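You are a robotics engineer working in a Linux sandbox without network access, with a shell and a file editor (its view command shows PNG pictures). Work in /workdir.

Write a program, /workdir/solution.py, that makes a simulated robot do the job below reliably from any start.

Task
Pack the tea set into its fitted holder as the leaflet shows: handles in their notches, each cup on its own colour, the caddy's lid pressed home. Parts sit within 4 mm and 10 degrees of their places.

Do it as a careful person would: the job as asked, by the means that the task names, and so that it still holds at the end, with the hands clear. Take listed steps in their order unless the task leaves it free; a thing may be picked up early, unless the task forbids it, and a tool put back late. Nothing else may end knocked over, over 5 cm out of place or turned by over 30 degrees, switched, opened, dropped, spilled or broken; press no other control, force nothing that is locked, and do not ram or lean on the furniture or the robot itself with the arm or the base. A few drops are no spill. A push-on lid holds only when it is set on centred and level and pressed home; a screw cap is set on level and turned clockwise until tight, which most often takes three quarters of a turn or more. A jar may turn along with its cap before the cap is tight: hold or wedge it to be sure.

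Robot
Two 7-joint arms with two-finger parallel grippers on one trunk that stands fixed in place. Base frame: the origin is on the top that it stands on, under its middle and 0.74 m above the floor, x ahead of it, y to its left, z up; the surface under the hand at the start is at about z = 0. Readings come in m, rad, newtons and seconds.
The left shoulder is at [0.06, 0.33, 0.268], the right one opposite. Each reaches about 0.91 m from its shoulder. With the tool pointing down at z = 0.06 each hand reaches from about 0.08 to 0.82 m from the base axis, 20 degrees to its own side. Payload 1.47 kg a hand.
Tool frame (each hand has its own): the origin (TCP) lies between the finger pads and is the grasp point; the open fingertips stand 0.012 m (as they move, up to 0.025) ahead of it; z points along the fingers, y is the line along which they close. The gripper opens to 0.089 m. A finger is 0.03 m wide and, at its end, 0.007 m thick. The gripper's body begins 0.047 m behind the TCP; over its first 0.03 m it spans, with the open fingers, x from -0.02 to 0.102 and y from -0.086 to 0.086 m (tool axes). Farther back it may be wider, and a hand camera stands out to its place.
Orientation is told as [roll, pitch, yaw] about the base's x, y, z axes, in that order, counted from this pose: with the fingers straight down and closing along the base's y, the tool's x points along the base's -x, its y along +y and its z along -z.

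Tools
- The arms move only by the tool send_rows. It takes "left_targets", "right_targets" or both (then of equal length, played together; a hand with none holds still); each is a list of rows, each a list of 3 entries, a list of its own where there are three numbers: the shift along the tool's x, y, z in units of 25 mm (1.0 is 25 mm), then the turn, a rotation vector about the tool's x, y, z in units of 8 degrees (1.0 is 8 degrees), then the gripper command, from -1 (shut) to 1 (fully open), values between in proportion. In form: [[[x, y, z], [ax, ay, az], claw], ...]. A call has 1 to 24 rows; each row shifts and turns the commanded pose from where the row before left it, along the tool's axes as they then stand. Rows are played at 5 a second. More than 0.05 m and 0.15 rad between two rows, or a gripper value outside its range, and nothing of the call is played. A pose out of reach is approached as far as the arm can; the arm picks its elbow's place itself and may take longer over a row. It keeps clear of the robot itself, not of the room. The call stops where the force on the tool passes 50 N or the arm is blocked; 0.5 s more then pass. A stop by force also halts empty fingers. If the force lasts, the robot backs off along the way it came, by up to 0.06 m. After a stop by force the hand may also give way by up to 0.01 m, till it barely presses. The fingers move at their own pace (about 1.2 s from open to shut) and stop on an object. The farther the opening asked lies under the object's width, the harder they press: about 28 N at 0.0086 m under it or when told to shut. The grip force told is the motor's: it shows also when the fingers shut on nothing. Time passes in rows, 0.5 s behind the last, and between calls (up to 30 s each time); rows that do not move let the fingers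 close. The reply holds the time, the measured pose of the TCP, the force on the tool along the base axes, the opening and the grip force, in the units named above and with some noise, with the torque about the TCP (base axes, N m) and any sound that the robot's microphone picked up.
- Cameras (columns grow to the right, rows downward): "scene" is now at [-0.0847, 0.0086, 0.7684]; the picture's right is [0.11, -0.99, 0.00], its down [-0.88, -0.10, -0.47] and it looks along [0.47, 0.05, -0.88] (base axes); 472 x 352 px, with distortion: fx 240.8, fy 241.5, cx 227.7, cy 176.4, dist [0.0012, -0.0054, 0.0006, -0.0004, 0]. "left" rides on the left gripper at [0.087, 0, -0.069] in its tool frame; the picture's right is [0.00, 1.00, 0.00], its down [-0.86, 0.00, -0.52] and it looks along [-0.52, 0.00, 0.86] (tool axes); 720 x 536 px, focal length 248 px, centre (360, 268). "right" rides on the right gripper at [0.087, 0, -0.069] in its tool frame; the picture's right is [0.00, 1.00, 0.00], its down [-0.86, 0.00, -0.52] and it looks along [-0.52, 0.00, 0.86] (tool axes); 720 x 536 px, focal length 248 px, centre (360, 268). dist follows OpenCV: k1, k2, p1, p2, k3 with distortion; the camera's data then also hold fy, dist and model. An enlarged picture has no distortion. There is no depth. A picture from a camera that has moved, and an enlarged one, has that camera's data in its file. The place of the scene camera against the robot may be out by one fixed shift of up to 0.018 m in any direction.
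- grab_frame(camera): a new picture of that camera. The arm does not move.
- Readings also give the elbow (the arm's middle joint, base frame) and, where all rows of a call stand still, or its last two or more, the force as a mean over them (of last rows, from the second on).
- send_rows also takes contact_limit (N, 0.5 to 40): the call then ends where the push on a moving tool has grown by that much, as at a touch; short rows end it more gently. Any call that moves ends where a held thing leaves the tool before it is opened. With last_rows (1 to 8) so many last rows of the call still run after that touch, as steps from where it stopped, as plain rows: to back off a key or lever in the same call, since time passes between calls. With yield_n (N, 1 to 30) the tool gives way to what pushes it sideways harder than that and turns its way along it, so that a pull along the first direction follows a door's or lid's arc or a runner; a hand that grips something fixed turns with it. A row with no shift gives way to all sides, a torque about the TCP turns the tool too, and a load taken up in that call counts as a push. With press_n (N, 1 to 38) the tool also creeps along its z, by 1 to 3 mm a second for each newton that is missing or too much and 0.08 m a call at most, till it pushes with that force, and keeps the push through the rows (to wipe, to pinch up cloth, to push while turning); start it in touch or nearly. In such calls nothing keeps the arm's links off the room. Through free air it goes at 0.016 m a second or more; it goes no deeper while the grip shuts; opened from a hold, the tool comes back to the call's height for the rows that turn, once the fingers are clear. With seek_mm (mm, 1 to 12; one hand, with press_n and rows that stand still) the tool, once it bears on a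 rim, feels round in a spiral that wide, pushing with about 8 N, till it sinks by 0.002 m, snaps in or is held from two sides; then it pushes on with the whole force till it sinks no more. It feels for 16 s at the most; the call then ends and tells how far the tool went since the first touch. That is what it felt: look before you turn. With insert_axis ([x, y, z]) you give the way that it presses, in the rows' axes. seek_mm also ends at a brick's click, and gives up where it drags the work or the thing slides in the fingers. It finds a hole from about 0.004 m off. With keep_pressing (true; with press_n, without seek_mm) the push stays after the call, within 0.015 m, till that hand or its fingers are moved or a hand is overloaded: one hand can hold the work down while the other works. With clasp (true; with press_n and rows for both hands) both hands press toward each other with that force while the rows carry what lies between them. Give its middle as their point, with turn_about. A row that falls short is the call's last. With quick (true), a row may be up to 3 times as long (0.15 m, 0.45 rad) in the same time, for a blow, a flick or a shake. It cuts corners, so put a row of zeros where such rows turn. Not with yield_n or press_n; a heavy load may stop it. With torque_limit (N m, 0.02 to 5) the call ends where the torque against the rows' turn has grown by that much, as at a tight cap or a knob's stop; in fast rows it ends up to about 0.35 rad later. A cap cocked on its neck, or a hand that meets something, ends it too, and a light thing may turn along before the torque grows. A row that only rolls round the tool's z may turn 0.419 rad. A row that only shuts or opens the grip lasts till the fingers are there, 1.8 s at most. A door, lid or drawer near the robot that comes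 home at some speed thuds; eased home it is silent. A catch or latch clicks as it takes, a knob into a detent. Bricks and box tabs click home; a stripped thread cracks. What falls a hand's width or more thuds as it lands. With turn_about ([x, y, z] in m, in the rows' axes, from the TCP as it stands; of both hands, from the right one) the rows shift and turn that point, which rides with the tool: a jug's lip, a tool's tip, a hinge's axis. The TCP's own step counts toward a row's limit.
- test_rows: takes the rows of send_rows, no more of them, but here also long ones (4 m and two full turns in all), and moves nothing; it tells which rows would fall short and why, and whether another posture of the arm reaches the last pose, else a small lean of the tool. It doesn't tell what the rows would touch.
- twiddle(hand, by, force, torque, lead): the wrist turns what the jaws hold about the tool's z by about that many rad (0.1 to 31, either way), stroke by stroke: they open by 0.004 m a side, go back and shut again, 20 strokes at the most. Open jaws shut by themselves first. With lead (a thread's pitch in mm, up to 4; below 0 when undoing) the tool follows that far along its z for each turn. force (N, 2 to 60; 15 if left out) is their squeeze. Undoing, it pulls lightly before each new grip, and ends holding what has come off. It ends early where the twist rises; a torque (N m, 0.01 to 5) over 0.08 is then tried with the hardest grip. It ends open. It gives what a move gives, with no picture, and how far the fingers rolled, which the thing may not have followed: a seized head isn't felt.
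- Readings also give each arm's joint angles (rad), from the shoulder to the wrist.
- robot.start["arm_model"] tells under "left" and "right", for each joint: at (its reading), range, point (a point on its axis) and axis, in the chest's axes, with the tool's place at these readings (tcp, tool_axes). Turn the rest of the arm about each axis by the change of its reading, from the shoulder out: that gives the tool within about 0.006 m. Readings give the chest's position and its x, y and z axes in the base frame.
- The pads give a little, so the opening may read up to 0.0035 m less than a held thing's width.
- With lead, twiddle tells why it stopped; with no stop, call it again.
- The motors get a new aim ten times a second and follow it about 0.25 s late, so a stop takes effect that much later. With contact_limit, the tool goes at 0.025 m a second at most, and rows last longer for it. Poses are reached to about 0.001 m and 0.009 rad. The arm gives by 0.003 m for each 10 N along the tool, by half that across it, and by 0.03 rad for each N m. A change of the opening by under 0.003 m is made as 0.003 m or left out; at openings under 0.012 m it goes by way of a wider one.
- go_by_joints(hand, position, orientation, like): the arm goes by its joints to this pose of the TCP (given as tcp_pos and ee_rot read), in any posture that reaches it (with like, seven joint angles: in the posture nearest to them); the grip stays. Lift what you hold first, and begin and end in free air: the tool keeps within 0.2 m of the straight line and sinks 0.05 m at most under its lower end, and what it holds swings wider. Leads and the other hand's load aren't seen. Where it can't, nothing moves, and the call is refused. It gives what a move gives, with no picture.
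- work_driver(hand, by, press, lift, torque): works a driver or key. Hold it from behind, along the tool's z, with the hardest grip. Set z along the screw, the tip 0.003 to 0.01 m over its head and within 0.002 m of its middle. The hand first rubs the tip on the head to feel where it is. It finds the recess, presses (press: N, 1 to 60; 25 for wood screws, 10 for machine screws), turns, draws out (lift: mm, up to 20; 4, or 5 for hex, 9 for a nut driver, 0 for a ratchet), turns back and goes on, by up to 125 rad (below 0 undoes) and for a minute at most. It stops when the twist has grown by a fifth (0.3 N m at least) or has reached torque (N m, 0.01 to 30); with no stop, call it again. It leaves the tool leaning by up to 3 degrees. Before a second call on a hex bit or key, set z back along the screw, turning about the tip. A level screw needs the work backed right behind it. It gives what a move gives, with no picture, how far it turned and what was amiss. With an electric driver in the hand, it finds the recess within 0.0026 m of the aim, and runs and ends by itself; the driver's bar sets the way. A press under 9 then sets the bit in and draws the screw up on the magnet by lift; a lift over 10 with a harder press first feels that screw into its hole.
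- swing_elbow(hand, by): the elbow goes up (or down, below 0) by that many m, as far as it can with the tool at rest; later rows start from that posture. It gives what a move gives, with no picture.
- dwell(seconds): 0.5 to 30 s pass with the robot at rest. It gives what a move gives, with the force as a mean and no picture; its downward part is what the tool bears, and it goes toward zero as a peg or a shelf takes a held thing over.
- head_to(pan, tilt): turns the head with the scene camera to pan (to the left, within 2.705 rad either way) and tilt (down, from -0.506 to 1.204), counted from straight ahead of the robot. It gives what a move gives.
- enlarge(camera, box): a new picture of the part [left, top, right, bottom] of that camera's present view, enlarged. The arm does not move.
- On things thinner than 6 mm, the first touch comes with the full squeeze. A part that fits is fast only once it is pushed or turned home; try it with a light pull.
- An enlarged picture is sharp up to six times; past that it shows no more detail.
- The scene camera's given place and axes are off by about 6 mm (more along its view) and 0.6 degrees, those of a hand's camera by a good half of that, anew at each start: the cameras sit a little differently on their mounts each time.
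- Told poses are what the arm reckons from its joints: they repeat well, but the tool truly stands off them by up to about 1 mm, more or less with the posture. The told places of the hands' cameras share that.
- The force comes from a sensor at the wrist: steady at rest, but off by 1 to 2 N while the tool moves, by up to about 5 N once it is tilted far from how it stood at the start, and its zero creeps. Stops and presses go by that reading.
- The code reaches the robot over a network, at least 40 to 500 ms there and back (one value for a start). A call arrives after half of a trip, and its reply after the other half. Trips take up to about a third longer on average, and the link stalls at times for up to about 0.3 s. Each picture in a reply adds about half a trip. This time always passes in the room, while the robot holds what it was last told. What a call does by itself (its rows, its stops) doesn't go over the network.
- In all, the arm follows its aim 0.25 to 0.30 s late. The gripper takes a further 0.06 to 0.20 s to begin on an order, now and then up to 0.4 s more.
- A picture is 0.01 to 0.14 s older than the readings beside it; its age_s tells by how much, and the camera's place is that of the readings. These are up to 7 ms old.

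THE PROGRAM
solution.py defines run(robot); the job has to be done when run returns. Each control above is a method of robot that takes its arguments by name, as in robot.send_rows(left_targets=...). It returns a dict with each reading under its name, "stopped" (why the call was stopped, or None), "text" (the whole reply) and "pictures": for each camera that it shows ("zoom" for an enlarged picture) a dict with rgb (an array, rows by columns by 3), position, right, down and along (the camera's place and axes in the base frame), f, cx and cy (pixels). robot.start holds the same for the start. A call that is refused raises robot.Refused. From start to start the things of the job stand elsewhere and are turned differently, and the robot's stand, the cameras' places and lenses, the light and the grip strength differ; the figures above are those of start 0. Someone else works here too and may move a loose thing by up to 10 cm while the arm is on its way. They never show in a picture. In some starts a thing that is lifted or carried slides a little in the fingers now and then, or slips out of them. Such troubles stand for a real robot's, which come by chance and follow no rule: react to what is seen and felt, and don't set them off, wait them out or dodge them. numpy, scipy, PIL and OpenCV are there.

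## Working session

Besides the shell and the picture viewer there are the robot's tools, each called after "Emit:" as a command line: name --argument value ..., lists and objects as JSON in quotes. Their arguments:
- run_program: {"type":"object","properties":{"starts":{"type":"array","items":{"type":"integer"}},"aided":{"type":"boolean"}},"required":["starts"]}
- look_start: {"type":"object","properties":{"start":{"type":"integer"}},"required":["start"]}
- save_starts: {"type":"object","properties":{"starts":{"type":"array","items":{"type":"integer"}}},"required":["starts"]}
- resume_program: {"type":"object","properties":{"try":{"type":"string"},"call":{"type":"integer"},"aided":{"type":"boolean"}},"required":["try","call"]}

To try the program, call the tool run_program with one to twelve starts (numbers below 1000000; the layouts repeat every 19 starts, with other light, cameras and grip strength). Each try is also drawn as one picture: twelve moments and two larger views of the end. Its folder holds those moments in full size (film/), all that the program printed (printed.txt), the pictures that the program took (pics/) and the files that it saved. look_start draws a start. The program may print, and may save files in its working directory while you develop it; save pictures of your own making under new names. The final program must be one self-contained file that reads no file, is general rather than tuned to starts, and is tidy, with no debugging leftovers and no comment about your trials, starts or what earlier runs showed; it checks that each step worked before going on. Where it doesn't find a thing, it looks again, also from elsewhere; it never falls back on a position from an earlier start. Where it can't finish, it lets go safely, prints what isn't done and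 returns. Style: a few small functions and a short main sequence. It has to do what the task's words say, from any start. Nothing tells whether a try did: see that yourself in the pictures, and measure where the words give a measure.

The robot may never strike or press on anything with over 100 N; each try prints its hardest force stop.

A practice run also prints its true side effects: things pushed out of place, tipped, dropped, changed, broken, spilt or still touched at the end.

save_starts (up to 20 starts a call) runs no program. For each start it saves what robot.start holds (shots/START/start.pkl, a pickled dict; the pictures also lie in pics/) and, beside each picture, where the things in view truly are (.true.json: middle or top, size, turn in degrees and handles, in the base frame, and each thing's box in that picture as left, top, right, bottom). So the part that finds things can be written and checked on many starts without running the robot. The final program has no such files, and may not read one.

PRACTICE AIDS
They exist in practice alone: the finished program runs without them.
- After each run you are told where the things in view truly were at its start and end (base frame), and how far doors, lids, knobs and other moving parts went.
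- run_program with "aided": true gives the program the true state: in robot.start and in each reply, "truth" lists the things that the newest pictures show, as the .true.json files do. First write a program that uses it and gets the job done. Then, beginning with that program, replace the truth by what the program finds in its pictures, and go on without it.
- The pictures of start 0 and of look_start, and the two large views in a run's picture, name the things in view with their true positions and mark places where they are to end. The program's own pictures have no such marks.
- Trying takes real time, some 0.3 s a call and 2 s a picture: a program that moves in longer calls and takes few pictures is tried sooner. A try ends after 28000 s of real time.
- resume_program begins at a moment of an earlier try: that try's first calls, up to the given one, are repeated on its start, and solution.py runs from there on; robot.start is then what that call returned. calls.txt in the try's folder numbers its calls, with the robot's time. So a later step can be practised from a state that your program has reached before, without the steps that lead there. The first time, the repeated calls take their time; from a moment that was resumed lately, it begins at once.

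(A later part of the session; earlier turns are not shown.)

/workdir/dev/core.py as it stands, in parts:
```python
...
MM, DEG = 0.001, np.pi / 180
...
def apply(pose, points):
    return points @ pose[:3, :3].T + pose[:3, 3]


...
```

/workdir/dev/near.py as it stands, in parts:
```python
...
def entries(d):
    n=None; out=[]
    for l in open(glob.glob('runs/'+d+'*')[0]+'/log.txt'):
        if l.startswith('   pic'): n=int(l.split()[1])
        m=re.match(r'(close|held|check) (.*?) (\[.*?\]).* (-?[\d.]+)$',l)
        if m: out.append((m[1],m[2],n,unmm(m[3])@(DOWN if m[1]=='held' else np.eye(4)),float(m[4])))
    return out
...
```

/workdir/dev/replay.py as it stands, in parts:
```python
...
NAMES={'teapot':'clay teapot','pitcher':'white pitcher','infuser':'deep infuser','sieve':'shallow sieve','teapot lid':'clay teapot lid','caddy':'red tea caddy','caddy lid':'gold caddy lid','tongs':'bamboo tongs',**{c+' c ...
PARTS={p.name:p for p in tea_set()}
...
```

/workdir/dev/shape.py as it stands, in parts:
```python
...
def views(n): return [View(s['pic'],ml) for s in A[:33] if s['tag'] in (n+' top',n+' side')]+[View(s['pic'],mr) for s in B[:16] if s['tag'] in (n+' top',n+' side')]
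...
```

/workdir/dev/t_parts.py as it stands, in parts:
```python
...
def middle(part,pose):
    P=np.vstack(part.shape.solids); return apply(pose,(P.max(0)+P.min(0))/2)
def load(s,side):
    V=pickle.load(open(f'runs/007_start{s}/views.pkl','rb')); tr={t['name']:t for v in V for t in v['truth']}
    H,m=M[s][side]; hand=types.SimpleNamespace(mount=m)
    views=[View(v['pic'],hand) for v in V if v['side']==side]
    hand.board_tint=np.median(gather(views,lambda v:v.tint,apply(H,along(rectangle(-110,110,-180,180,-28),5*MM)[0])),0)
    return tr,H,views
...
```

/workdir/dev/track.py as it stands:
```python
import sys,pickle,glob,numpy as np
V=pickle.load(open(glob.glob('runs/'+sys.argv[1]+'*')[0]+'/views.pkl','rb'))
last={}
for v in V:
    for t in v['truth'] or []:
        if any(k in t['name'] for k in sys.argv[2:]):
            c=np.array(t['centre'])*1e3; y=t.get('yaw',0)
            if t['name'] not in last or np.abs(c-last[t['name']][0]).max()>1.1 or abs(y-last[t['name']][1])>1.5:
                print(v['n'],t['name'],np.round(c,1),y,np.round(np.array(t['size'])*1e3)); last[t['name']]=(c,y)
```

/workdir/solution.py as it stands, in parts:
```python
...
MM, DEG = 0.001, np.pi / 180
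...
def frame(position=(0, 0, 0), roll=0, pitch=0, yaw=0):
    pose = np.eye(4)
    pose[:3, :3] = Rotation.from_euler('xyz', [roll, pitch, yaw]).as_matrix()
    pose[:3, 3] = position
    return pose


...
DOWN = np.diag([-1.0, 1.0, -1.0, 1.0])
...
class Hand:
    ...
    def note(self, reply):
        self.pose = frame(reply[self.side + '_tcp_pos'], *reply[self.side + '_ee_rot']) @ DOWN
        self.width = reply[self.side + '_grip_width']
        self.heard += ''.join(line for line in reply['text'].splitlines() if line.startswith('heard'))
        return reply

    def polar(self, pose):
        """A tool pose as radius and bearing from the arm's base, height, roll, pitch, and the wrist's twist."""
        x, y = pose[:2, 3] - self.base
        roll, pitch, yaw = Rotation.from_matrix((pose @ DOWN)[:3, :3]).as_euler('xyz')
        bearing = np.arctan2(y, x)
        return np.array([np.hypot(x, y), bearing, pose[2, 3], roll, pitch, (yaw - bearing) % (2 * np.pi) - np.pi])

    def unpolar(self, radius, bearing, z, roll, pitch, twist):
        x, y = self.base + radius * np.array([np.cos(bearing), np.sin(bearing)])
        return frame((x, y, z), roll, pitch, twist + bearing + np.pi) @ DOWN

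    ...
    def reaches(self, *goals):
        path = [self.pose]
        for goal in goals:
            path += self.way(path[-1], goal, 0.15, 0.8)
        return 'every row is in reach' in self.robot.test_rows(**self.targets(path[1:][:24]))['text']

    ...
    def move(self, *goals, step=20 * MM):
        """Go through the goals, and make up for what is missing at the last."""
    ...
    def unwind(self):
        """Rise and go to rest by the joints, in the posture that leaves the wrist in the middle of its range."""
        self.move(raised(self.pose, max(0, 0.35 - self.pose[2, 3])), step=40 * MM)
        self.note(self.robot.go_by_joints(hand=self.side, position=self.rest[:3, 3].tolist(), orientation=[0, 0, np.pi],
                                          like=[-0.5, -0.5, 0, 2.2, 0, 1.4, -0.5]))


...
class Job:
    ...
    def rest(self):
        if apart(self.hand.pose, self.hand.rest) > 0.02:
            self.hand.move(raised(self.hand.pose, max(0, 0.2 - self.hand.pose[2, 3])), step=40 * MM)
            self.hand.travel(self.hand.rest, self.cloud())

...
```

```bash
cd /workdir && cat > dev/slides.py <<'E'
import sys; sys.path.insert(0,'dev')
from near import *
for d in sys.argv[1:]:
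    V={v['n']:v for v in pickle.load(open(glob.glob('runs/'+d+'*')[0]+'/views.pkl','rb'))}; prev=None
    for kind,name,n,T,q in entries(d):
        t={t['name']:t for t in V[n]['truth'] or []}.get(NAMES[name])
        if kind!='held' or t is None:
            if kind=='close': prev=None
            continue
        c=apply(inv(V[n]['pose']),np.array(t['centre']))/MM; e=middle(PARTS[name],T)/MM
        if prev is not None and norm(c-prev)>1.9: print(d,n,name,'true slide',np.round(c-prev,1),'err',np.round(e-c,1),q)
        elif norm(e-c)>3 and name not in('pitcher',): print(d,n,name,'     err',np.round(e-c,1),q)
        prev=c
E
python dev/slides.py 010_start19 010_start20 012_start38 012_start40 012_start41 012_start42 012_start43 012_start45 | head -70; python dev/track.py 012_start43 holder caddy
```

```text
010_start19 106 sieve      err [-3.2  0.7 10.3] 0.27
010_start19 109 sieve      err [-4.5  0.4 10.1] 0.26
012_start41 240 white cup      err [-0.7 -4.3 -0.8] 0.49
012_start41 242 white cup      err [-1.1 -3.6 -1.2] 0.53
012_start41 244 white cup      err [-1.1 -4.2 -0.3] 0.48
012_start41 249 white cup      err [-1.5 -3.3 -0.8] 0.47
012_start41 251 white cup      err [-1.7 -3.9  0.2] 0.47
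012_start41 253 white cup      err [-2.  -3.5 -0.8] 0.47
012_start41 255 white cup      err [-1.4 -3.8  0. ] 0.5
012_start42 141 caddy      err [-2.8  0.6  4.4] 0.51
012_start42 143 caddy      err [-4.1  0.1  5.3] 0.5
012_start42 145 caddy      err [-4.3  0.1  5.9] 0.53
012_start42 150 caddy      err [-4.4 -0.4  5.7] 0.53
012_start42 155 caddy      err [-4.  -0.5  5.3] 0.53
012_start42 175 caddy      err [-1.8 -0.1  3.4] 0.5
012_start42 177 caddy      err [-3.9 -0.4  5.4] 0.48
012_start42 179 caddy      err [-4.  -0.3  5. ] 0.51
012_start42 184 caddy      err [-4.5  0.1  5.9] 0.52
012_start42 189 caddy      err [-4.  -0.4  5.4] 0.47
012_start43 212 caddy      err [-2.   0.4  4.1] 0.38
012_start43 214 caddy      err [-2.7  0.5  5.3] 0.31
012_start43 219 caddy      err [-3.4  0.1  6.2] 0.45
012_start43 221 caddy      err [-2.9  0.2  6.2] 0.46
012_start43 226 caddy      err [-3.5 -0.   6.2] 0.45
012_start43 419 green cup true slide [ 0.  -1.3  3.5] err [ 0.   1.2 -0.3] 0.49
012_start43 751 tongs      err [ 1.9  0.5 -2.8] 0.7
012_start43 758 tongs      err [ 2.4  0.3 -2.1] 0.7
012_start45 212 caddy      err [-1.9  0.5  2.3] 0.41
6 red tea caddy [ 445. -230.   34.] -90.0 [42. 42. 56.]
6 gold caddy lid [ 508. -375.   13.] -151.0 [49. 49. 15.]
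8 fitted tea holder [320. -20.  20.] -90.0 [280. 190.  28.]
212 red tea caddy [ 445. -230.   49.] -90.0 [42. 42. 56.]
214 red tea caddy [ 369. -121.   78.] -45.0 [42. 42. 56.]
221 red tea caddy [ 370. -119.   79.] -45.0 [42. 42. 56.]
233 red tea caddy [ 364. -131.   54.] -36.0 [42. 42. 56.]
275 red tea caddy [362. -98.  54.] -29.0 [42. 42. 56.]
275 fitted tea holder [315.  -2.  20.] -89.0 [280. 190.  28.]
```

```bash
cd /workdir && ./L 012_start43 "pic 233 " 62 190 | grep -v "^[0-9]*-   pic"
```

```text
281:   pic 233 right
282-   rows right 13 [369.7 -120.1 220.5 | 0.2 0.1 -145.7] off [0.2 0.7 -0.5 | -0.2 0.1 -0.1] w 49.3 [0.3 0.  0.2] 577.0 
284-   rows right 13 [369.2 -119.5 220.4 | 0.0 0.2 -65.9] off [0.1 0.1 -0.4 | 0.0 0.2 0.1] w 49.3 [ 0.4 -0.1  0.2] 581.3 
286-found caddy [209.4 -36.7 83.4 | 0.0 -52.9 -0.0] 0.36
287-   rows right 2 [369.2 -119.5 220.4 | 0.0 0.2 -65.9] off [-0.1 0.2 -0.5 | -0.0 -0.0 -0.1] w 49.3 [ 0.2 -0.2  0.2] 588.4 
288-   rows right 18 [320.0 -479.5 331.7 | 0.2 0.0 -179.9] off [0.0 -0.5 -1.7 | -0.2 0.0 -0.1] w 49.3 [ 0.3 -0.2  0.1] 593.1 
289-SETBACK caddy no grip has room
290-   rows right 22 [210.2 -36.8 220.1 | 0.1 0.0 163.2] off [0.8 -0.1 -0.1 | -0.1 0.0 -0.2] w 49.3 [0.3 0.  0.2] 599.8 
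292-   rows right 13 [209.4 -36.6 219.7 | -0.1 0.1 -117.2] off [0.1 0.0 0.3 | 0.1 0.1 0.2] w 49.3 [ 0.4 -0.1  0.2] 604.1 
294-   rows right 14 [209.5 -36.9 219.9 | 0.1 0.0 -36.9] off [-0.3 -0.1 0.1 | -0.1 0.0 -0.1] w 49.3 [ 0.1 -0.1  0.5] 608.6 
296-found caddy [349.8 -120.7 90.5 | 0.9 -19.4 -0.0] 0.36
297-   rows right 2 [209.6 -36.9 219.8 | 0.1 0.0 -37.0] off [0.1 0.2 -0.3 | 0.0 0.0 -0.0] w 49.3 [ 0.5 -0.2  0.2] 614.8 
298-   rows right 22 [320.1 -478.9 331.0 | 0.3 0.3 179.9] off [0.1 -1.1 -1.0 | -0.3 0.3 0.1] w 49.3 [ 0.1 -0.1  0.3] 620.3 
299-SETBACK caddy no grip has room
300-   rows right 18 [348.4 -120.3 221.5 | 0.2 -0.3 135.7] off [-1.2 0.7 -1.5 | -0.2 -0.3 0.1] w 49.3 [ 0.5 -0.4  0.3] 626.2 
302-   rows right 14 [349.9 -120.5 220.3 | -0.0 -0.1 -144.0] off [0.2 -0.0 -0.3 | 0.0 -0.1 -0.2] w 49.3 [ 0.3 -0.5  0.3] 630.8 
304-   rows right 13 [350.0 -120.4 220.3 | 0.2 -0.2 -64.1] off [0.1 0.3 -0.3 | -0.2 -0.2 -0.0] w 49.3 [ 0.2 -0.2  0.1] 635.0 
306-found caddy [181.1 29.4 45.1 | 0.2 -55.3 0.0] 0.38
307-   rows right 2 [350.0 -120.4 220.3 | 0.2 -0.2 -64.2] off [0.3 0.4 -0.3 | 0.0 0.0 -0.0] w 49.3 [ 0.1 -0.3  0. ] 641.0 
308-   rows right 18 [321.2 -480.7 329.4 | -0.2 0.1 -179.5] off [1.2 0.7 0.6 | 0.2 0.1 -0.5] w 49.3 [ 0.2 -0.1  0.2] 645.7 
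309-SETBACK caddy no grip has room
310-   rows left 22 [180.5 30.1 220.1 | -0.2 0.1 31.8] off [0.2 0.9 -0.1 | 0.2 0.1 0.1] w 24.5 [ 0.1  0.2 -0.5] 653.4 
312-   rows left 14 [181.8 29.3 220.6 | 0.2 -0.1 112.1] off [0.4 -0.6 -0.6 | -0.2 -0.1 -0.1] w 24.5 [ 0.1 -0.4 -0.1] 657.9 
314-   rows left 13 [180.9 28.8 220.0 | -0.2 0.1 -168.3] off [-0.3 0.6 0.0 | 0.2 0.1 0.2] w 24.5 [-0.2 -0.1 -0.4] 662.1 
316-   rows left 2 [180.9 28.9 219.9 | -0.2 0.1 -168.3] off [0.1 -0.4 -0.0 | 0.0 -0.1 -0.0] w 24.5 [-0.1 -0.2 -0.4] 668.0 
317-   rows left 22 [319.3 480.7 331.7 | 0.0 -0.1 -179.9] off [-0.7 -0.7 -1.7 | 0.0 -0.1 -0.1] w 24.5 [ 0.  -0.4 -0.8] 673.4 
318-plan white cup right (0, 180, 0) (0, -75, 0) 0.00 0.54 tries 1
319-   rows right 13 [364.7 -293.3 110.3 | 0.0 0.2 179.5] off [0.8 0.7 1.1 | -0.1 -0.2 0.5] w 53.0 [0.4 0.  0.2] 679.1 
321-close white cup [364.3 -292.5 5.7 | 0.0 -0.3 -0.0] moved [0.1 0.2 0.1 | -0.0 0.1 -0.0] 0.75
322-   rows right 2 [364.6 -293.0 97.6 | 0.0 0.2 180.0] off [0.5 0.5 -1.1 | -0.0 -0.1 0.0] w 53.0 [ 0.1 -0.2  0.6] 681.3 
323-   rows right 12 c5 [363.6 -292.9 51.9 | 0.0 0.2 180.0] off [-0.5 0.4 -0.4 | -0.0 -0.1 0.0] w 53.0 [ 0.2 -0.1  0.5] 684.7 
324-   rows right 2 [363.4 -292.9 51.8 | 0.0 0.3 180.0] off [-0.2 0.0 0.1 | -0.0 0.1 0.0] w 40.5 [ 0.1 -0.3  0.5] 686.7 
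325-   rows right 3 [363.1 -292.8 67.2 | 0.0 0.3 180.0] off [-0.3 -0.1 -0.4 | -0.0 0.0 0.0] w 40.5 [ 0.4 -0.2 -0.1] 688.3 
327-held white cup [0.8 0.3 45.7 | 0.3 0.1 180.0] slid [0.1 -0.7 0.4 | -0.3 0.1 -0.0] 0.61
328-   rows right 30 [325.2 30.7 132.7 | -0.1 0.2 -166.4] off [-1.6 -0.7 0.4 | -0.1 0.1 -0.5] w 40.5 [ 0.3 -0.1  0.2] 695.8 
329-   rows right 30 [292.3 76.1 91.1 | -0.3 0.2 -164.8] off [-1.5 0.1 0.1 | 0.0 0.1 -0.2] w 40.5 [0.3 0.1 0.2] 697.9 
331-held white cup [0.9 0.1 45.7 | 0.1 0.1 180.0] slid [0.1 0.2 0.0 | 0.2 0.0 0.0] 0.61
332-hover [319.6 -19.8 36.9 | 0.0 -0.0 0.8] 0.15 off [0.9 0.6 -3.7 | 0.3 -0.1 -0.6]
333-   rows right 2 [291.2 75.8 94.6 | 0.2 0.1 -164.3] off [-0.1 -0.3 -0.0 | -0.3 0.0 0.1] w 40.5 [ 0.6 -0.1  0.1] 700.1 
335-held white cup [0.8 0.0 45.9 | -0.0 -0.0 180.0] slid [-0.1 0.1 -0.2 | 0.1 -0.1 0.0] 0.61
336-hover [319.2 -21.6 36.9 | 0.0 -0.0 1.1] 0.16 off [1.0 2.0 -0.7 | -0.1 -0.1 -0.4]
337-   rows right 2 [291.3 73.6 95.4 | 0.1 -0.4 -163.8] off [0.6 0.3 -0.6 | -0.1 -0.4 -0.1] w 40.5 [0.1 0.1 0.1] 702.2 
339-held white cup [0.8 0.0 45.9 | -0.1 -0.0 180.0] slid [-0.0 0.0 -0.0 | 0.0 0.0 0.0] 0.60
340-hover [317.4 -24.4 35.2 | 0.0 -0.0 1.2] 0.17 off [2.7 1.9 2.1 | 0.0 0.4 0.0]
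341-   rows right 2 [288.5 70.9 93.5 | 0.2 0.1 -163.8] off [-0.2 -0.1 -0.4 | -0.2 0.1 -0.0] w 40.5 [0.2 0.  0.1] 704.3 
343-held white cup [0.8 0.0 45.8 | -0.0 0.1 180.0] slid [0.1 -0.0 0.1 | -0.0 0.1 -0.0] 0.61
```

```bash
cd /workdir && tail -14 runs/012_start41/calls.txt | cut -c1-150; cat src/[1-4]_*.py | grep -v '#D$' > solution.py && cat >> solution.py <<'E'

def run(robot):
    s=robot.start
    print(s['text'][:1500])
    r=robot.test_rows(right_targets=[[[0,0,-1],[0,0,0],0]]*3); print(r['text'])
    r=robot.test_rows(right_targets=[[[1,0,0],[0,0,0],0]]*3); print(r['text'])
    r=robot.send_rows(right_targets=[[[0,0,-1],[0,0,0],0]]*3); print(r['text'])
    r=robot.swing_elbow(hand='right',by=0.2); print(r['text'])
E
python -c "
import pickle,numpy as np
s=pickle.load(open('shots/0/start.pkl','rb')); print(np.round(s['arm_model']['right']['range'],2)); print(np.round(s['arm_model']['right']['point'],3))"
```

```text
335 741.6 s send_rows
336 743.3 s test_rows
337 743.4 s test_rows
338 749.5 s send_rows
339 752.0 s send_rows
340 752.8 s send_rows
341 753.6 s send_rows
342 754.9 s send_rows
343 756.1 s send_rows
344 757.2 s send_rows
345 758.2 s send_rows
346 759.0 s send_rows
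347 759.9 s send_rows
348 760.7 s send_rows
[[-3.05  3.05]
 [-2.02  2.06]
 [-3.05  3.05]
 [-0.05  3.16]
 [-3.05  3.05]
 [-1.66  3.11]
 [-3.05  3.05]]
[[ 0.06  -0.33   0.   ]
 [ 0.06  -0.33   0.   ]
 [ 0.007 -0.425  0.272]
 [ 0.047 -0.396  0.29 ]
 [ 0.316 -0.173  0.32 ]
 [ 0.316 -0.173  0.32 ]
 [ 0.373 -0.122  0.223]]
```

Emit:
resume_program --try "012_start41" --call 340

```text
start 41: the program ran to its end; ended at 755 s after 4 calls; force stops 0; side effects: none; picture: runs/013_start41/film.png
truly, at the start (base frame, m): clay teapot middle [0.425, 0.301, 0.032], turned 110.0 degrees; deep infuser middle [0.38, 0.408, 0.024], turned -170.0 degrees; clay teapot lid middle [0.361, 0.489, 0.018], turned -157.0 degrees; white pitcher middle [0.182, 0.284, 0.033], turned 130.0 degrees; shallow sieve middle [0.177, 0.39, 0.009], turned 126.0 degrees; small white cup middle [0.347, -0.248, 0.024], turned -11.0 degrees; small green cup middle [0.224, -0.101, 0.024], turned -80.0 degrees; small blue cup middle [0.077, -0.207, 0.018], turned -1.0 degrees; small yellow cup middle [0.385, -0.116, 0.024], turned -15.0 degrees; red tea caddy middle [0.466, -0.136, 0.034], turned 135.0 degrees; bamboo tongs middle [0.446, 0.144, 0.014], turned 99.0 degrees; gold caddy lid middle [0.444, -0.286, 0.014], turned -28.0 degrees; tea set leaflet middle [0.621, 0.093, 0.133], turned -89.0 degrees; fitted tea holder middle [0.32, 0.08, 0.02], turned -90.0 degrees; tea board middle [0.35, 0.08, 0.003], turned -90.0 degrees
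truly, at the end (base frame, m): clay teapot middle [0.425, 0.301, 0.032], turned 110.0 degrees; deep infuser middle [0.38, 0.408, 0.024], turned -170.0 degrees; clay teapot lid middle [0.361, 0.49, 0.018], turned -157.0 degrees; white pitcher middle [0.182, 0.284, 0.033], turned 130.0 degrees; shallow sieve middle [0.177, 0.39, 0.009], turned 126.0 degrees; small white cup middle [0.294, 0.178, 0.043], turned 26.0 degrees; small green cup middle [0.294, 0.112, 0.038], turned -81.0 degrees; small blue cup middle [0.294, 0.049, 0.038], turned -2.0 degrees; small yellow cup middle [0.295, -0.015, 0.038], turned 72.0 degrees; red tea caddy middle [0.369, -0.022, 0.048], turned 149.0 degrees; bamboo tongs middle [0.446, 0.144, 0.014], turned 99.0 degrees; gold caddy lid middle [0.369, -0.022, 0.072], turned 47.0 degrees; tea set leaflet middle [0.621, 0.093, 0.133], turned -89.0 degrees; tea board middle [0.35, 0.08, 0.003], turned -90.0 degrees; fitted tea holder middle [0.32, 0.08, 0.02], turned -90.0 degrees
0.301, 0.3349]
right hand out of reach, approached as far as the arm can: row 1 (row 1: joint 1 at its end (1 is at the shoulder); short by 0.029 m and 0.052 rad)
right joints allow a turn about the tool's z of: [3.142, -2.793]
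chest position: [-0.0001, -0.0, 0.268]
chest axes: [[1.0, 0.0, 0.0], [0.0, 1.0, 0.0], [0.0, 0.0, 1.0]]
head pan, tilt: [0.108, 1.147]
right hand would fall short: row 1, 2, 3 (row 1: joint 1 at its end (1 is at the shoulder); short by 0.008 m and 0.0 rad; another posture of the arm reaches the last pose)
right hand would fall short: row 1, 2, 3 (row 1: joint 1 at its end (1 is at the shoulder); short by 0.025 m and 0.0 rad; another posture of the arm reaches the last pose)
time_s: 754.4
left_tcp_pos: [0.3201, 0.4804, 0.3303]
left_ee_rot: [-0.004, 0.005, -3.14]
left_contact_force: [0.5, 0.0, -0.7]
left_ft_torque: [-0.01, 0.07, 0.01]
left_grip_width: 0.048
left_finger_force: 0.1
left_joint angles: [0.815, -1.073, -0.74, 2.234, -0.656, 1.785, 0.239]
left_elbow: [-0.078, 0.5282, 0.442]
right_tcp_pos: [0.4799, 0.1013, 0.1269]
right_ee_rot: [0.0, -0.003, -1.533]
right_contact_force: [-0.3, 0.5, -0.4]
right_ft_torque: [-0.11, -0.01, 0.01]
right_grip_width: 0.044
right_finger_force: 0.1
right_joint angles: [3.061, -1.318, -1.55, 1.503, -1.321, 1.611, -0.18]
right_elbow: [0.347, -0.2999, 0.3421]
right hand out of reach, approached as far as the arm can: row 1 (row 1: joint 1 at its end (1 is at the shoulder); short by 0.008 m and 0.0 rad)
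right joints allow a turn about the tool's z of: [3.142, -2.793]
chest position: [-0.0001, -0.0, 0.268]
chest axes: [[1.0, 0.0, 0.0], [0.0, 1.0, 0.0], [0.0, 0.0, 1.0]]
head pan, tilt: [0.108, 1.147]
time_s: 755.4
left_tcp_pos: [0.3201, 0.4805, 0.3304]
left_ee_rot: [-0.004, 0.005, -3.14]
left_contact_force: [0.5, -0.1, -0.6]
left_ft_torque: [0.01, 0.06, 0.01]
left_grip_width: 0.048
left_finger_force: 0.2
left_joint angles: [0.815, -1.073, -0.74, 2.234, -0.656, 1.785, 0.239]
left_elbow: [-0.078, 0.5282, 0.442]
right_tcp_pos: [0.4799, 0.1012, 0.1267]
right_ee_rot: [0.0, -0.003, -1.533]
right_contact_force: [-0.1, 0.3, -0.3]
right_ft_torque: [-0.07, 0.01, 0.0]
right_grip_width: 0.044
right_finger_force: 0.1
right_joint angles: [3.061, -1.244, -1.625, 1.508, -1.243, 1.543, -0.195]
right_elbow: [0.3419, -0.3, 0.3588]
right hand out of reach, approached as far as the arm can: row 1
chest position: [-0.0001, -0.0, 0.268]
chest axes: [[1.0, 0.0, 0.0], [0.0, 1.0, 0.0], [0.0, 0.0, 1.0]]
head pan, tilt: [0.108, 1.147]
```

```bash
cd /workdir && cat src/[1-4]_*.py | grep -v '#D$' > solution.py && cat >> solution.py <<'E'

def run(robot):
    H=[Hand(robot,'left'),Hand(robot,'right')]
    for h in H: h.unwind()
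    h=H[1]; f=open('log.txt','w')
    def show(tag):
        r=robot.dwell(seconds=0.5); print(tag,np.round(h.pose[:3,3]*1e3),np.round(r['right_joint angles'],2),np.round(r['right_elbow'],2),file=f,flush=True)
    show('rest')
    for like in ([-2.2,0.8,2.2,2.2,-0.5,1.6,0],):
        h.note(robot.go_by_joints(hand='right',position=h.rest[:3,3].tolist(),orientation=[0,0,np.pi],like=like)); show('like')
        for x,y,z,tw,lean in [(370,-380,300,0,0),(270,-330,300,90,0),(420,-380,300,-90,0),(270,-160,300,-130,0),(290,-20,300,127,0),(380,-20,300,-44,0),
                (181,-468,140,0,-20),(294,176,140,-45,0),(294,176,140,140,0),(77,-207,140,0,-30),(294,176,140,-140,0),(187,-290,140,0,-25),(446,160,140,45,0),(446,160,140,-135,0),
                (180,-100,140,60,0),(368,160,160,0,0),(500,-440,140,0,0),(246,80,140,30,0),(180,-330,140,150,30),(294,176,140,0,0),(320,-480,330,30,0)]:
            r,b=h.polar(frame((x*MM,y*MM,0))@DOWN)[:2]
            T=h.unpolar(r,b,z*MM,0,0,tw*DEG)@frame(pitch=lean*DEG)
            ok=h.reaches(T)
            try: h.move(T,step=30*MM); e=''
            except Setback as s: e=str(s)
            show(f'{x,y,z,tw,lean} {ok} {e}')
E
echo
```

```text
(no output)
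```

Emit:
run_program --starts '[0]'

```text
start 0: the program ran to its end; ended at 177 s after 82 calls; force stops 0; side effects: none; picture: runs/014_start0/film.png
truly, at the start (base frame, m): clay teapot middle [0.466, 0.24, 0.032], turned -78.0 degrees; deep infuser middle [0.422, 0.442, 0.021], turned -43.0 degrees; clay teapot lid middle [0.494, 0.377, 0.02], turned -177.0 degrees; white pitcher middle [0.239, 0.248, 0.035], turned -170.0 degrees; shallow sieve middle [0.225, 0.421, 0.015], turned -51.0 degrees; small white cup middle [0.404, -0.357, 0.024], turned -133.0 degrees; small green cup middle [0.39, -0.255, 0.024], turned 153.0 degrees; small blue cup middle [0.289, -0.247, 0.024], turned 37.0 degrees; small yellow cup middle [0.379, -0.179, 0.024], turned -105.0 degrees; red tea caddy middle [0.445, -0.18, 0.034], turned -90.0 degrees; bamboo tongs middle [0.493, -0.035, 0.014], turned -80.0 degrees; gold caddy lid middle [0.182, -0.081, 0.011], turned -14.0 degrees; tea set leaflet middle [0.625, 0.03, 0.133], turned -90.0 degrees; fitted tea holder middle [0.32, 0.03, 0.02], turned -90.0 degrees; tea board middle [0.35, 0.03, 0.003], turned -90.0 degrees
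truly, at the end (base frame, m): clay teapot middle [0.466, 0.24, 0.032], turned -78.0 degrees; deep infuser middle [0.422, 0.442, 0.021], turned -43.0 degrees; clay teapot lid middle [0.494, 0.377, 0.02], turned -177.0 degrees; white pitcher middle [0.239, 0.248, 0.035], turned -170.0 degrees; small white cup middle [0.404, -0.357, 0.024], turned -133.0 degrees; small green cup middle [0.39, -0.255, 0.024], turned 153.0 degrees; small blue cup middle [0.289, -0.247, 0.024], turned 37.0 degrees; small yellow cup middle [0.379, -0.179, 0.024], turned -105.0 degrees; red tea caddy middle [0.445, -0.18, 0.034], turned -90.0 degrees; bamboo tongs middle [0.493, -0.035, 0.014], turned -80.0 degrees; gold caddy lid middle [0.182, -0.081, 0.011], turned -14.0 degrees
```

```bash
cd /workdir && cat runs/014_start0/log.txt
```

```text
rest [ 320. -480.  330.] [-0.52 -0.61 -0.    2.29  0.    1.46 -0.52] [-0.05 -0.27  0.54]
like [ 320. -480.  330.] [-2.43  0.99  2.42  2.24 -0.59  1.72  0.16] [-0.09 -0.5   0.46]
(370, -380, 300, 0, 0) True  [ 370. -379.  300.] [-2.33  0.8   2.46  2.32 -0.47  1.5   0.49] [-0.04 -0.49  0.5 ]
(270, -330, 300, 90, 0) True  [ 270. -330.  301.] [-1.95  1.31  2.58  2.5  -0.56  1.86 -0.72] [-0.02 -0.59  0.39]
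(420, -380, 300, -90, 0) True  [ 420. -380.  301.] [-2.54  0.49  2.54  2.2  -0.28  1.36  1.83] [-0.01 -0.41  0.55]
(270, -160, 300, -130, 0) True  [ 270. -160.  300.] [-2.02  0.78  2.84  2.45 -0.22  1.45  2.51] [-0.   -0.49  0.51]
(290, -20, 300, 127, 0) True  [291. -20. 300.] [-0.6   1.05  2.14  2.08 -0.84  1.74 -1.45] [ 0.28 -0.43  0.44]
(380, -20, 300, -44, 0) True  [380. -20. 300.] [-1.03  0.34  1.97  1.94 -0.32  1.35  1.03] [ 0.14 -0.37  0.55]
(181, -468, 140, 0, -20) True  [ 181. -468.  140.] [-2.76  1.34  2.06  2.73 -0.77  1.76  0.9 ] [-0.18 -0.48  0.36]
(294, 176, 140, -45, 0) True  [294. 176. 140.] [ 0.15  0.87  1.31  1.75 -0.89  1.25  1.33] [ 0.28 -0.25  0.45]
(294, 176, 140, 140, 0) True  [294. 176. 141.] [ 0.11  1.22  1.59  1.71 -1.22  1.54 -1.76] [ 0.33 -0.25  0.37]
(77, -207, 140, 0, -30) True  [  78. -207.  140.] [-0.76  1.06  2.21  2.83 -0.5   1.67  0.65] [ 0.26 -0.46  0.44]
(294, 176, 140, -140, 0) True  [294. 176. 140.] [ 0.44  0.52  0.81  1.79 -0.44  1.02  2.74] [ 0.2  -0.22  0.51]
(187, -290, 140, 0, -25) True  [ 186. -290.  140.] [-0.12 -0.81  0.44  2.89  0.23  1.46 -0.26] [-0.11 -0.29  0.5 ]
(446, 160, 140, 45, 0) True  [446. 160. 140.] [ 0.38  0.74  0.74  1.44 -0.52  1.17 -0.5 ] [ 0.26 -0.21  0.46]
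(446, 160, 140, -135, 0) True  [446. 160. 141.] [ 0.77  0.6   0.18  1.47 -0.11  1.08  2.42] [ 0.2  -0.18  0.48]
(180, -100, 140, 60, 0) True  [ 181. -100.  140.] [ 0.86 -0.66  0.24  2.87  0.19  0.93 -1.2 ] [-0.04 -0.43  0.53]
(368, 160, 160, 0, 0) True  [368. 159. 160.] [ 0.73  0.44  0.33  1.68 -0.16  1.05  0.1 ] [ 0.18 -0.2   0.51]
(500, -440, 140, 0, 0) True  [ 500. -440.  140.] [-0.03  0.06 -0.22  2.25  0.02  0.83 -0.02] [ 0.13 -0.34  0.56]
(246, 80, 140, 30, 0) True  [246.  81. 140.] [ 0.65  0.06  0.5   2.24 -0.04  0.84 -0.49] [ 0.1  -0.27  0.56]
(180, -330, 140, 150, 30) True  [ 181. -331.  140.] [ 0.23 -0.81 -0.51  2.9  -0.13  1.48 -2.62] [-0.11 -0.4   0.5 ]
(294, 176, 140, 0, 0) True  [294. 177. 140.] [ 0.88  0.39  0.29  1.81 -0.13  0.96  0.09] [ 0.15 -0.2   0.52]
(320, -480, 330, 30, 0) True  [ 321. -480.  333.] [-0.02 -0.66 -0.35  2.28 -0.22  1.49 -0.29] [-0.08 -0.35  0.53]
```

```bash
cd /workdir && ./H 012_start42 1 400 | grep -E "SETBACK|found|plan|holder|cup" | sed -n 20,120p | grep -v "^[0-9]*:\(held\|lowered\)" | cut -c1-130; echo; ./H 012_start45 | grep -A8 "plan tongs"
```

```text
176:plan caddy right (0, 195, 0) (0, -30, 0) 0.00 0.01 tries 1
216:SETBACK caddy it does not go into its seat
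223:found caddy [371.8 -210.9 41.1 | 53.7 -15.9 -8.0] 0.41
224:plan caddy right (0, 255, 0) (0, -30, 0) 0.22 0.01 tries 1
264:SETBACK caddy it does not go into its seat
291:holder right [320.1 -120.3 34.0 | -0.0 -0.0 -0.0] mount [-0.3 -0.9 2.5 | -0.2 0.1 -0.3] 0.54
314:holder left [320.3 -119.7 34.0 | -0.0 -0.0 0.0] mount [2.1 0.6 -5.9 | -0.1 -0.1 -0.2] 0.59
315:found caddy lid [327.5 -499.6 6.6 | 0.5 4.3 -0.0] 0.62
316:found white cup [494.5 -439.3 6.3 | -0.3 -0.9 -0.0] 0.81
317:found green cup [331.5 -391.1 5.4 | -0.1 9.6 -0.0] 0.69
318:found yellow cup [349.7 -330.3 6.2 | -0.2 0.4 0.0] 0.75
319:found tongs [467.4 -120.7 3.9 | 1.1 -3.1 -92.4] 0.61
323:plan white cup right (0, 165, 0) (0, -75, 0) 0.00 0.54 tries 1
326:close white cup [494.5 -439.2 6.9 | -0.0 -0.6 -0.0] moved [0.0 0.1 0.6 | 0.3 0.3 0.0] 0.79
344:check white cup [-0.4 0.4 0.7 | -0.0 -0.0 -0.0] 0.83
346:plan green cup right (0, 225, 0) (0, 0, 0) 0.02 0.54 tries 1
349:close green cup [334.8 -392.7 2.5 | 0.1 2.3 -0.1] moved [3.7 -1.6 -2.3 | 0.2 -7.3 -0.1] 0.47
375:check green cup [0.0 0.1 0.6 | -0.0 0.0 0.0] 0.76
397:holder right [326.2 -113.4 34.0 | 0.0 -0.0 2.3] mount [-0.3 -0.7 2.5 | -0.2 0.1 -0.2] 0.54
420:holder left [326.2 -113.0 34.0 | -0.0 -0.0 2.3] mount [2.3 0.8 -5.7 | -0.0 -0.1 -0.2] 0.55
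421:found caddy lid [327.4 -499.7 6.8 | -0.2 4.5 0.1] 0.61
422:found yellow cup [349.8 -330.2 6.3 | 0.0 0.2 0.0] 0.73
423:found tongs [467.6 -120.7 3.4 | 1.3 -2.7 -92.4] 0.58
427:plan yellow cup right (0, 180, 0) (0, -60, 0) 0.00 0.53 tries 1
430:close yellow cup [349.7 -329.8 5.6 | 0.1 -0.4 0.0] moved [-0.2 0.5 -0.7 | 0.1 -0.6 -0.0] 0.70
447:check yellow cup [-0.9 0.9 0.2 | -0.0 0.0 0.0] 0.77
449:plan tongs right (0, 0, -10) (0, 0, -10) 4.28 5.75 tries 1
455:SETBACK tongs it is not where it was
462:found tongs [465.6 -120.2 7.5 | 2.0 -0.0 -90.1] 0.69
463:plan tongs right (0, 0, -30) (0, 0, -30) 3.06 7.04 tries 1
472:SETBACK tongs the grip missed it
479:found tongs [466.4 -120.1 6.7 | 2.5 0.3 -90.7] 0.69
480:plan tongs right (0, 0, -30) (0, 0, -30) 3.03 7.04 tries 1
505:SETBACK tongs it does not sit in its seat
512:found tongs [252.0 -116.0 29.1 | -0.1 0.2 -87.9] 0.73
513:plan tongs right (0, 0, 0) (0, 0, 0) 4.32 4.85 tries 1
519:SETBACK tongs it is not where it was
526:found tongs [252.0 -116.1 28.9 | -0.3 0.2 -87.9] 0.73

380:plan tongs right (0, 180, 0) (0, 180, 0) 1.71 5.50 tries 1
383:close tongs [314.9 -132.7 7.1 | 0.6 -0.6 -8.0] moved [0.2 0.5 0.4 | 0.1 -0.6 -0.0] 0.78
389:held tongs [-0.3 0.2 34.5 | 1.3 0.6 -180.0] slid [-0.1 -0.4 -1.1 | -1.3 0.5 -0.0] 0.58
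392:held tongs [0.4 0.3 33.4 | 1.3 0.3 -180.0] slid [0.7 -0.0 1.1 | 0.0 -0.4 0.0] 0.69
393:hover [320.4 79.9 33.9 | -0.0 0.0 -0.2] 0.54 off [1.0 -0.1 1.4 | -0.0 -0.1 0.2]
396:lowered tongs [-0.4 0.2 0.8 | 0.1 -0.1 0.1]
400:check tongs [4.2 -0.3 4.9 | 0.0 -0.0 0.1] 0.77
401:SETBACK tongs it does not sit in its seat
411:found tongs [246.3 80.7 28.8 | -0.3 0.2 -90.0] 0.75
412:plan tongs left (0, 180, 0) (0, 180, 0) 4.12 4.35 tries 1
415:close tongs [246.3 80.3 30.1 | -0.9 -1.1 -90.1] moved [0.5 0.0 1.3 | -0.6 -1.3 -0.1] 0.81
421:held tongs [-1.3 0.0 34.0 | -1.3 1.1 179.4] slid [-0.6 -1.2 -1.4 | 1.3 1.0 0.4] 0.67
424:held tongs [-1.3 0.0 34.0 | -1.3 1.1 179.4] slid [0.0 -0.0 0.1 | -0.0 -0.1 -0.0] 0.68
425:hover [320.1 80.1 33.9 | 0.0 0.0 -0.0] 0.60 off [1.0 0.0 0.3 | 0.2 -0.1 -0.1]
428:lowered tongs [0.6 0.0 0.5 | 0.1 0.1 0.1]
432:check tongs [1.2 0.2 0.4 | 0.0 0.0 -0.2] 0.80
433:level [0.8 0.2 0.0 | 0.0 0.0 -0.2]
436:cpu 120.452439463
```

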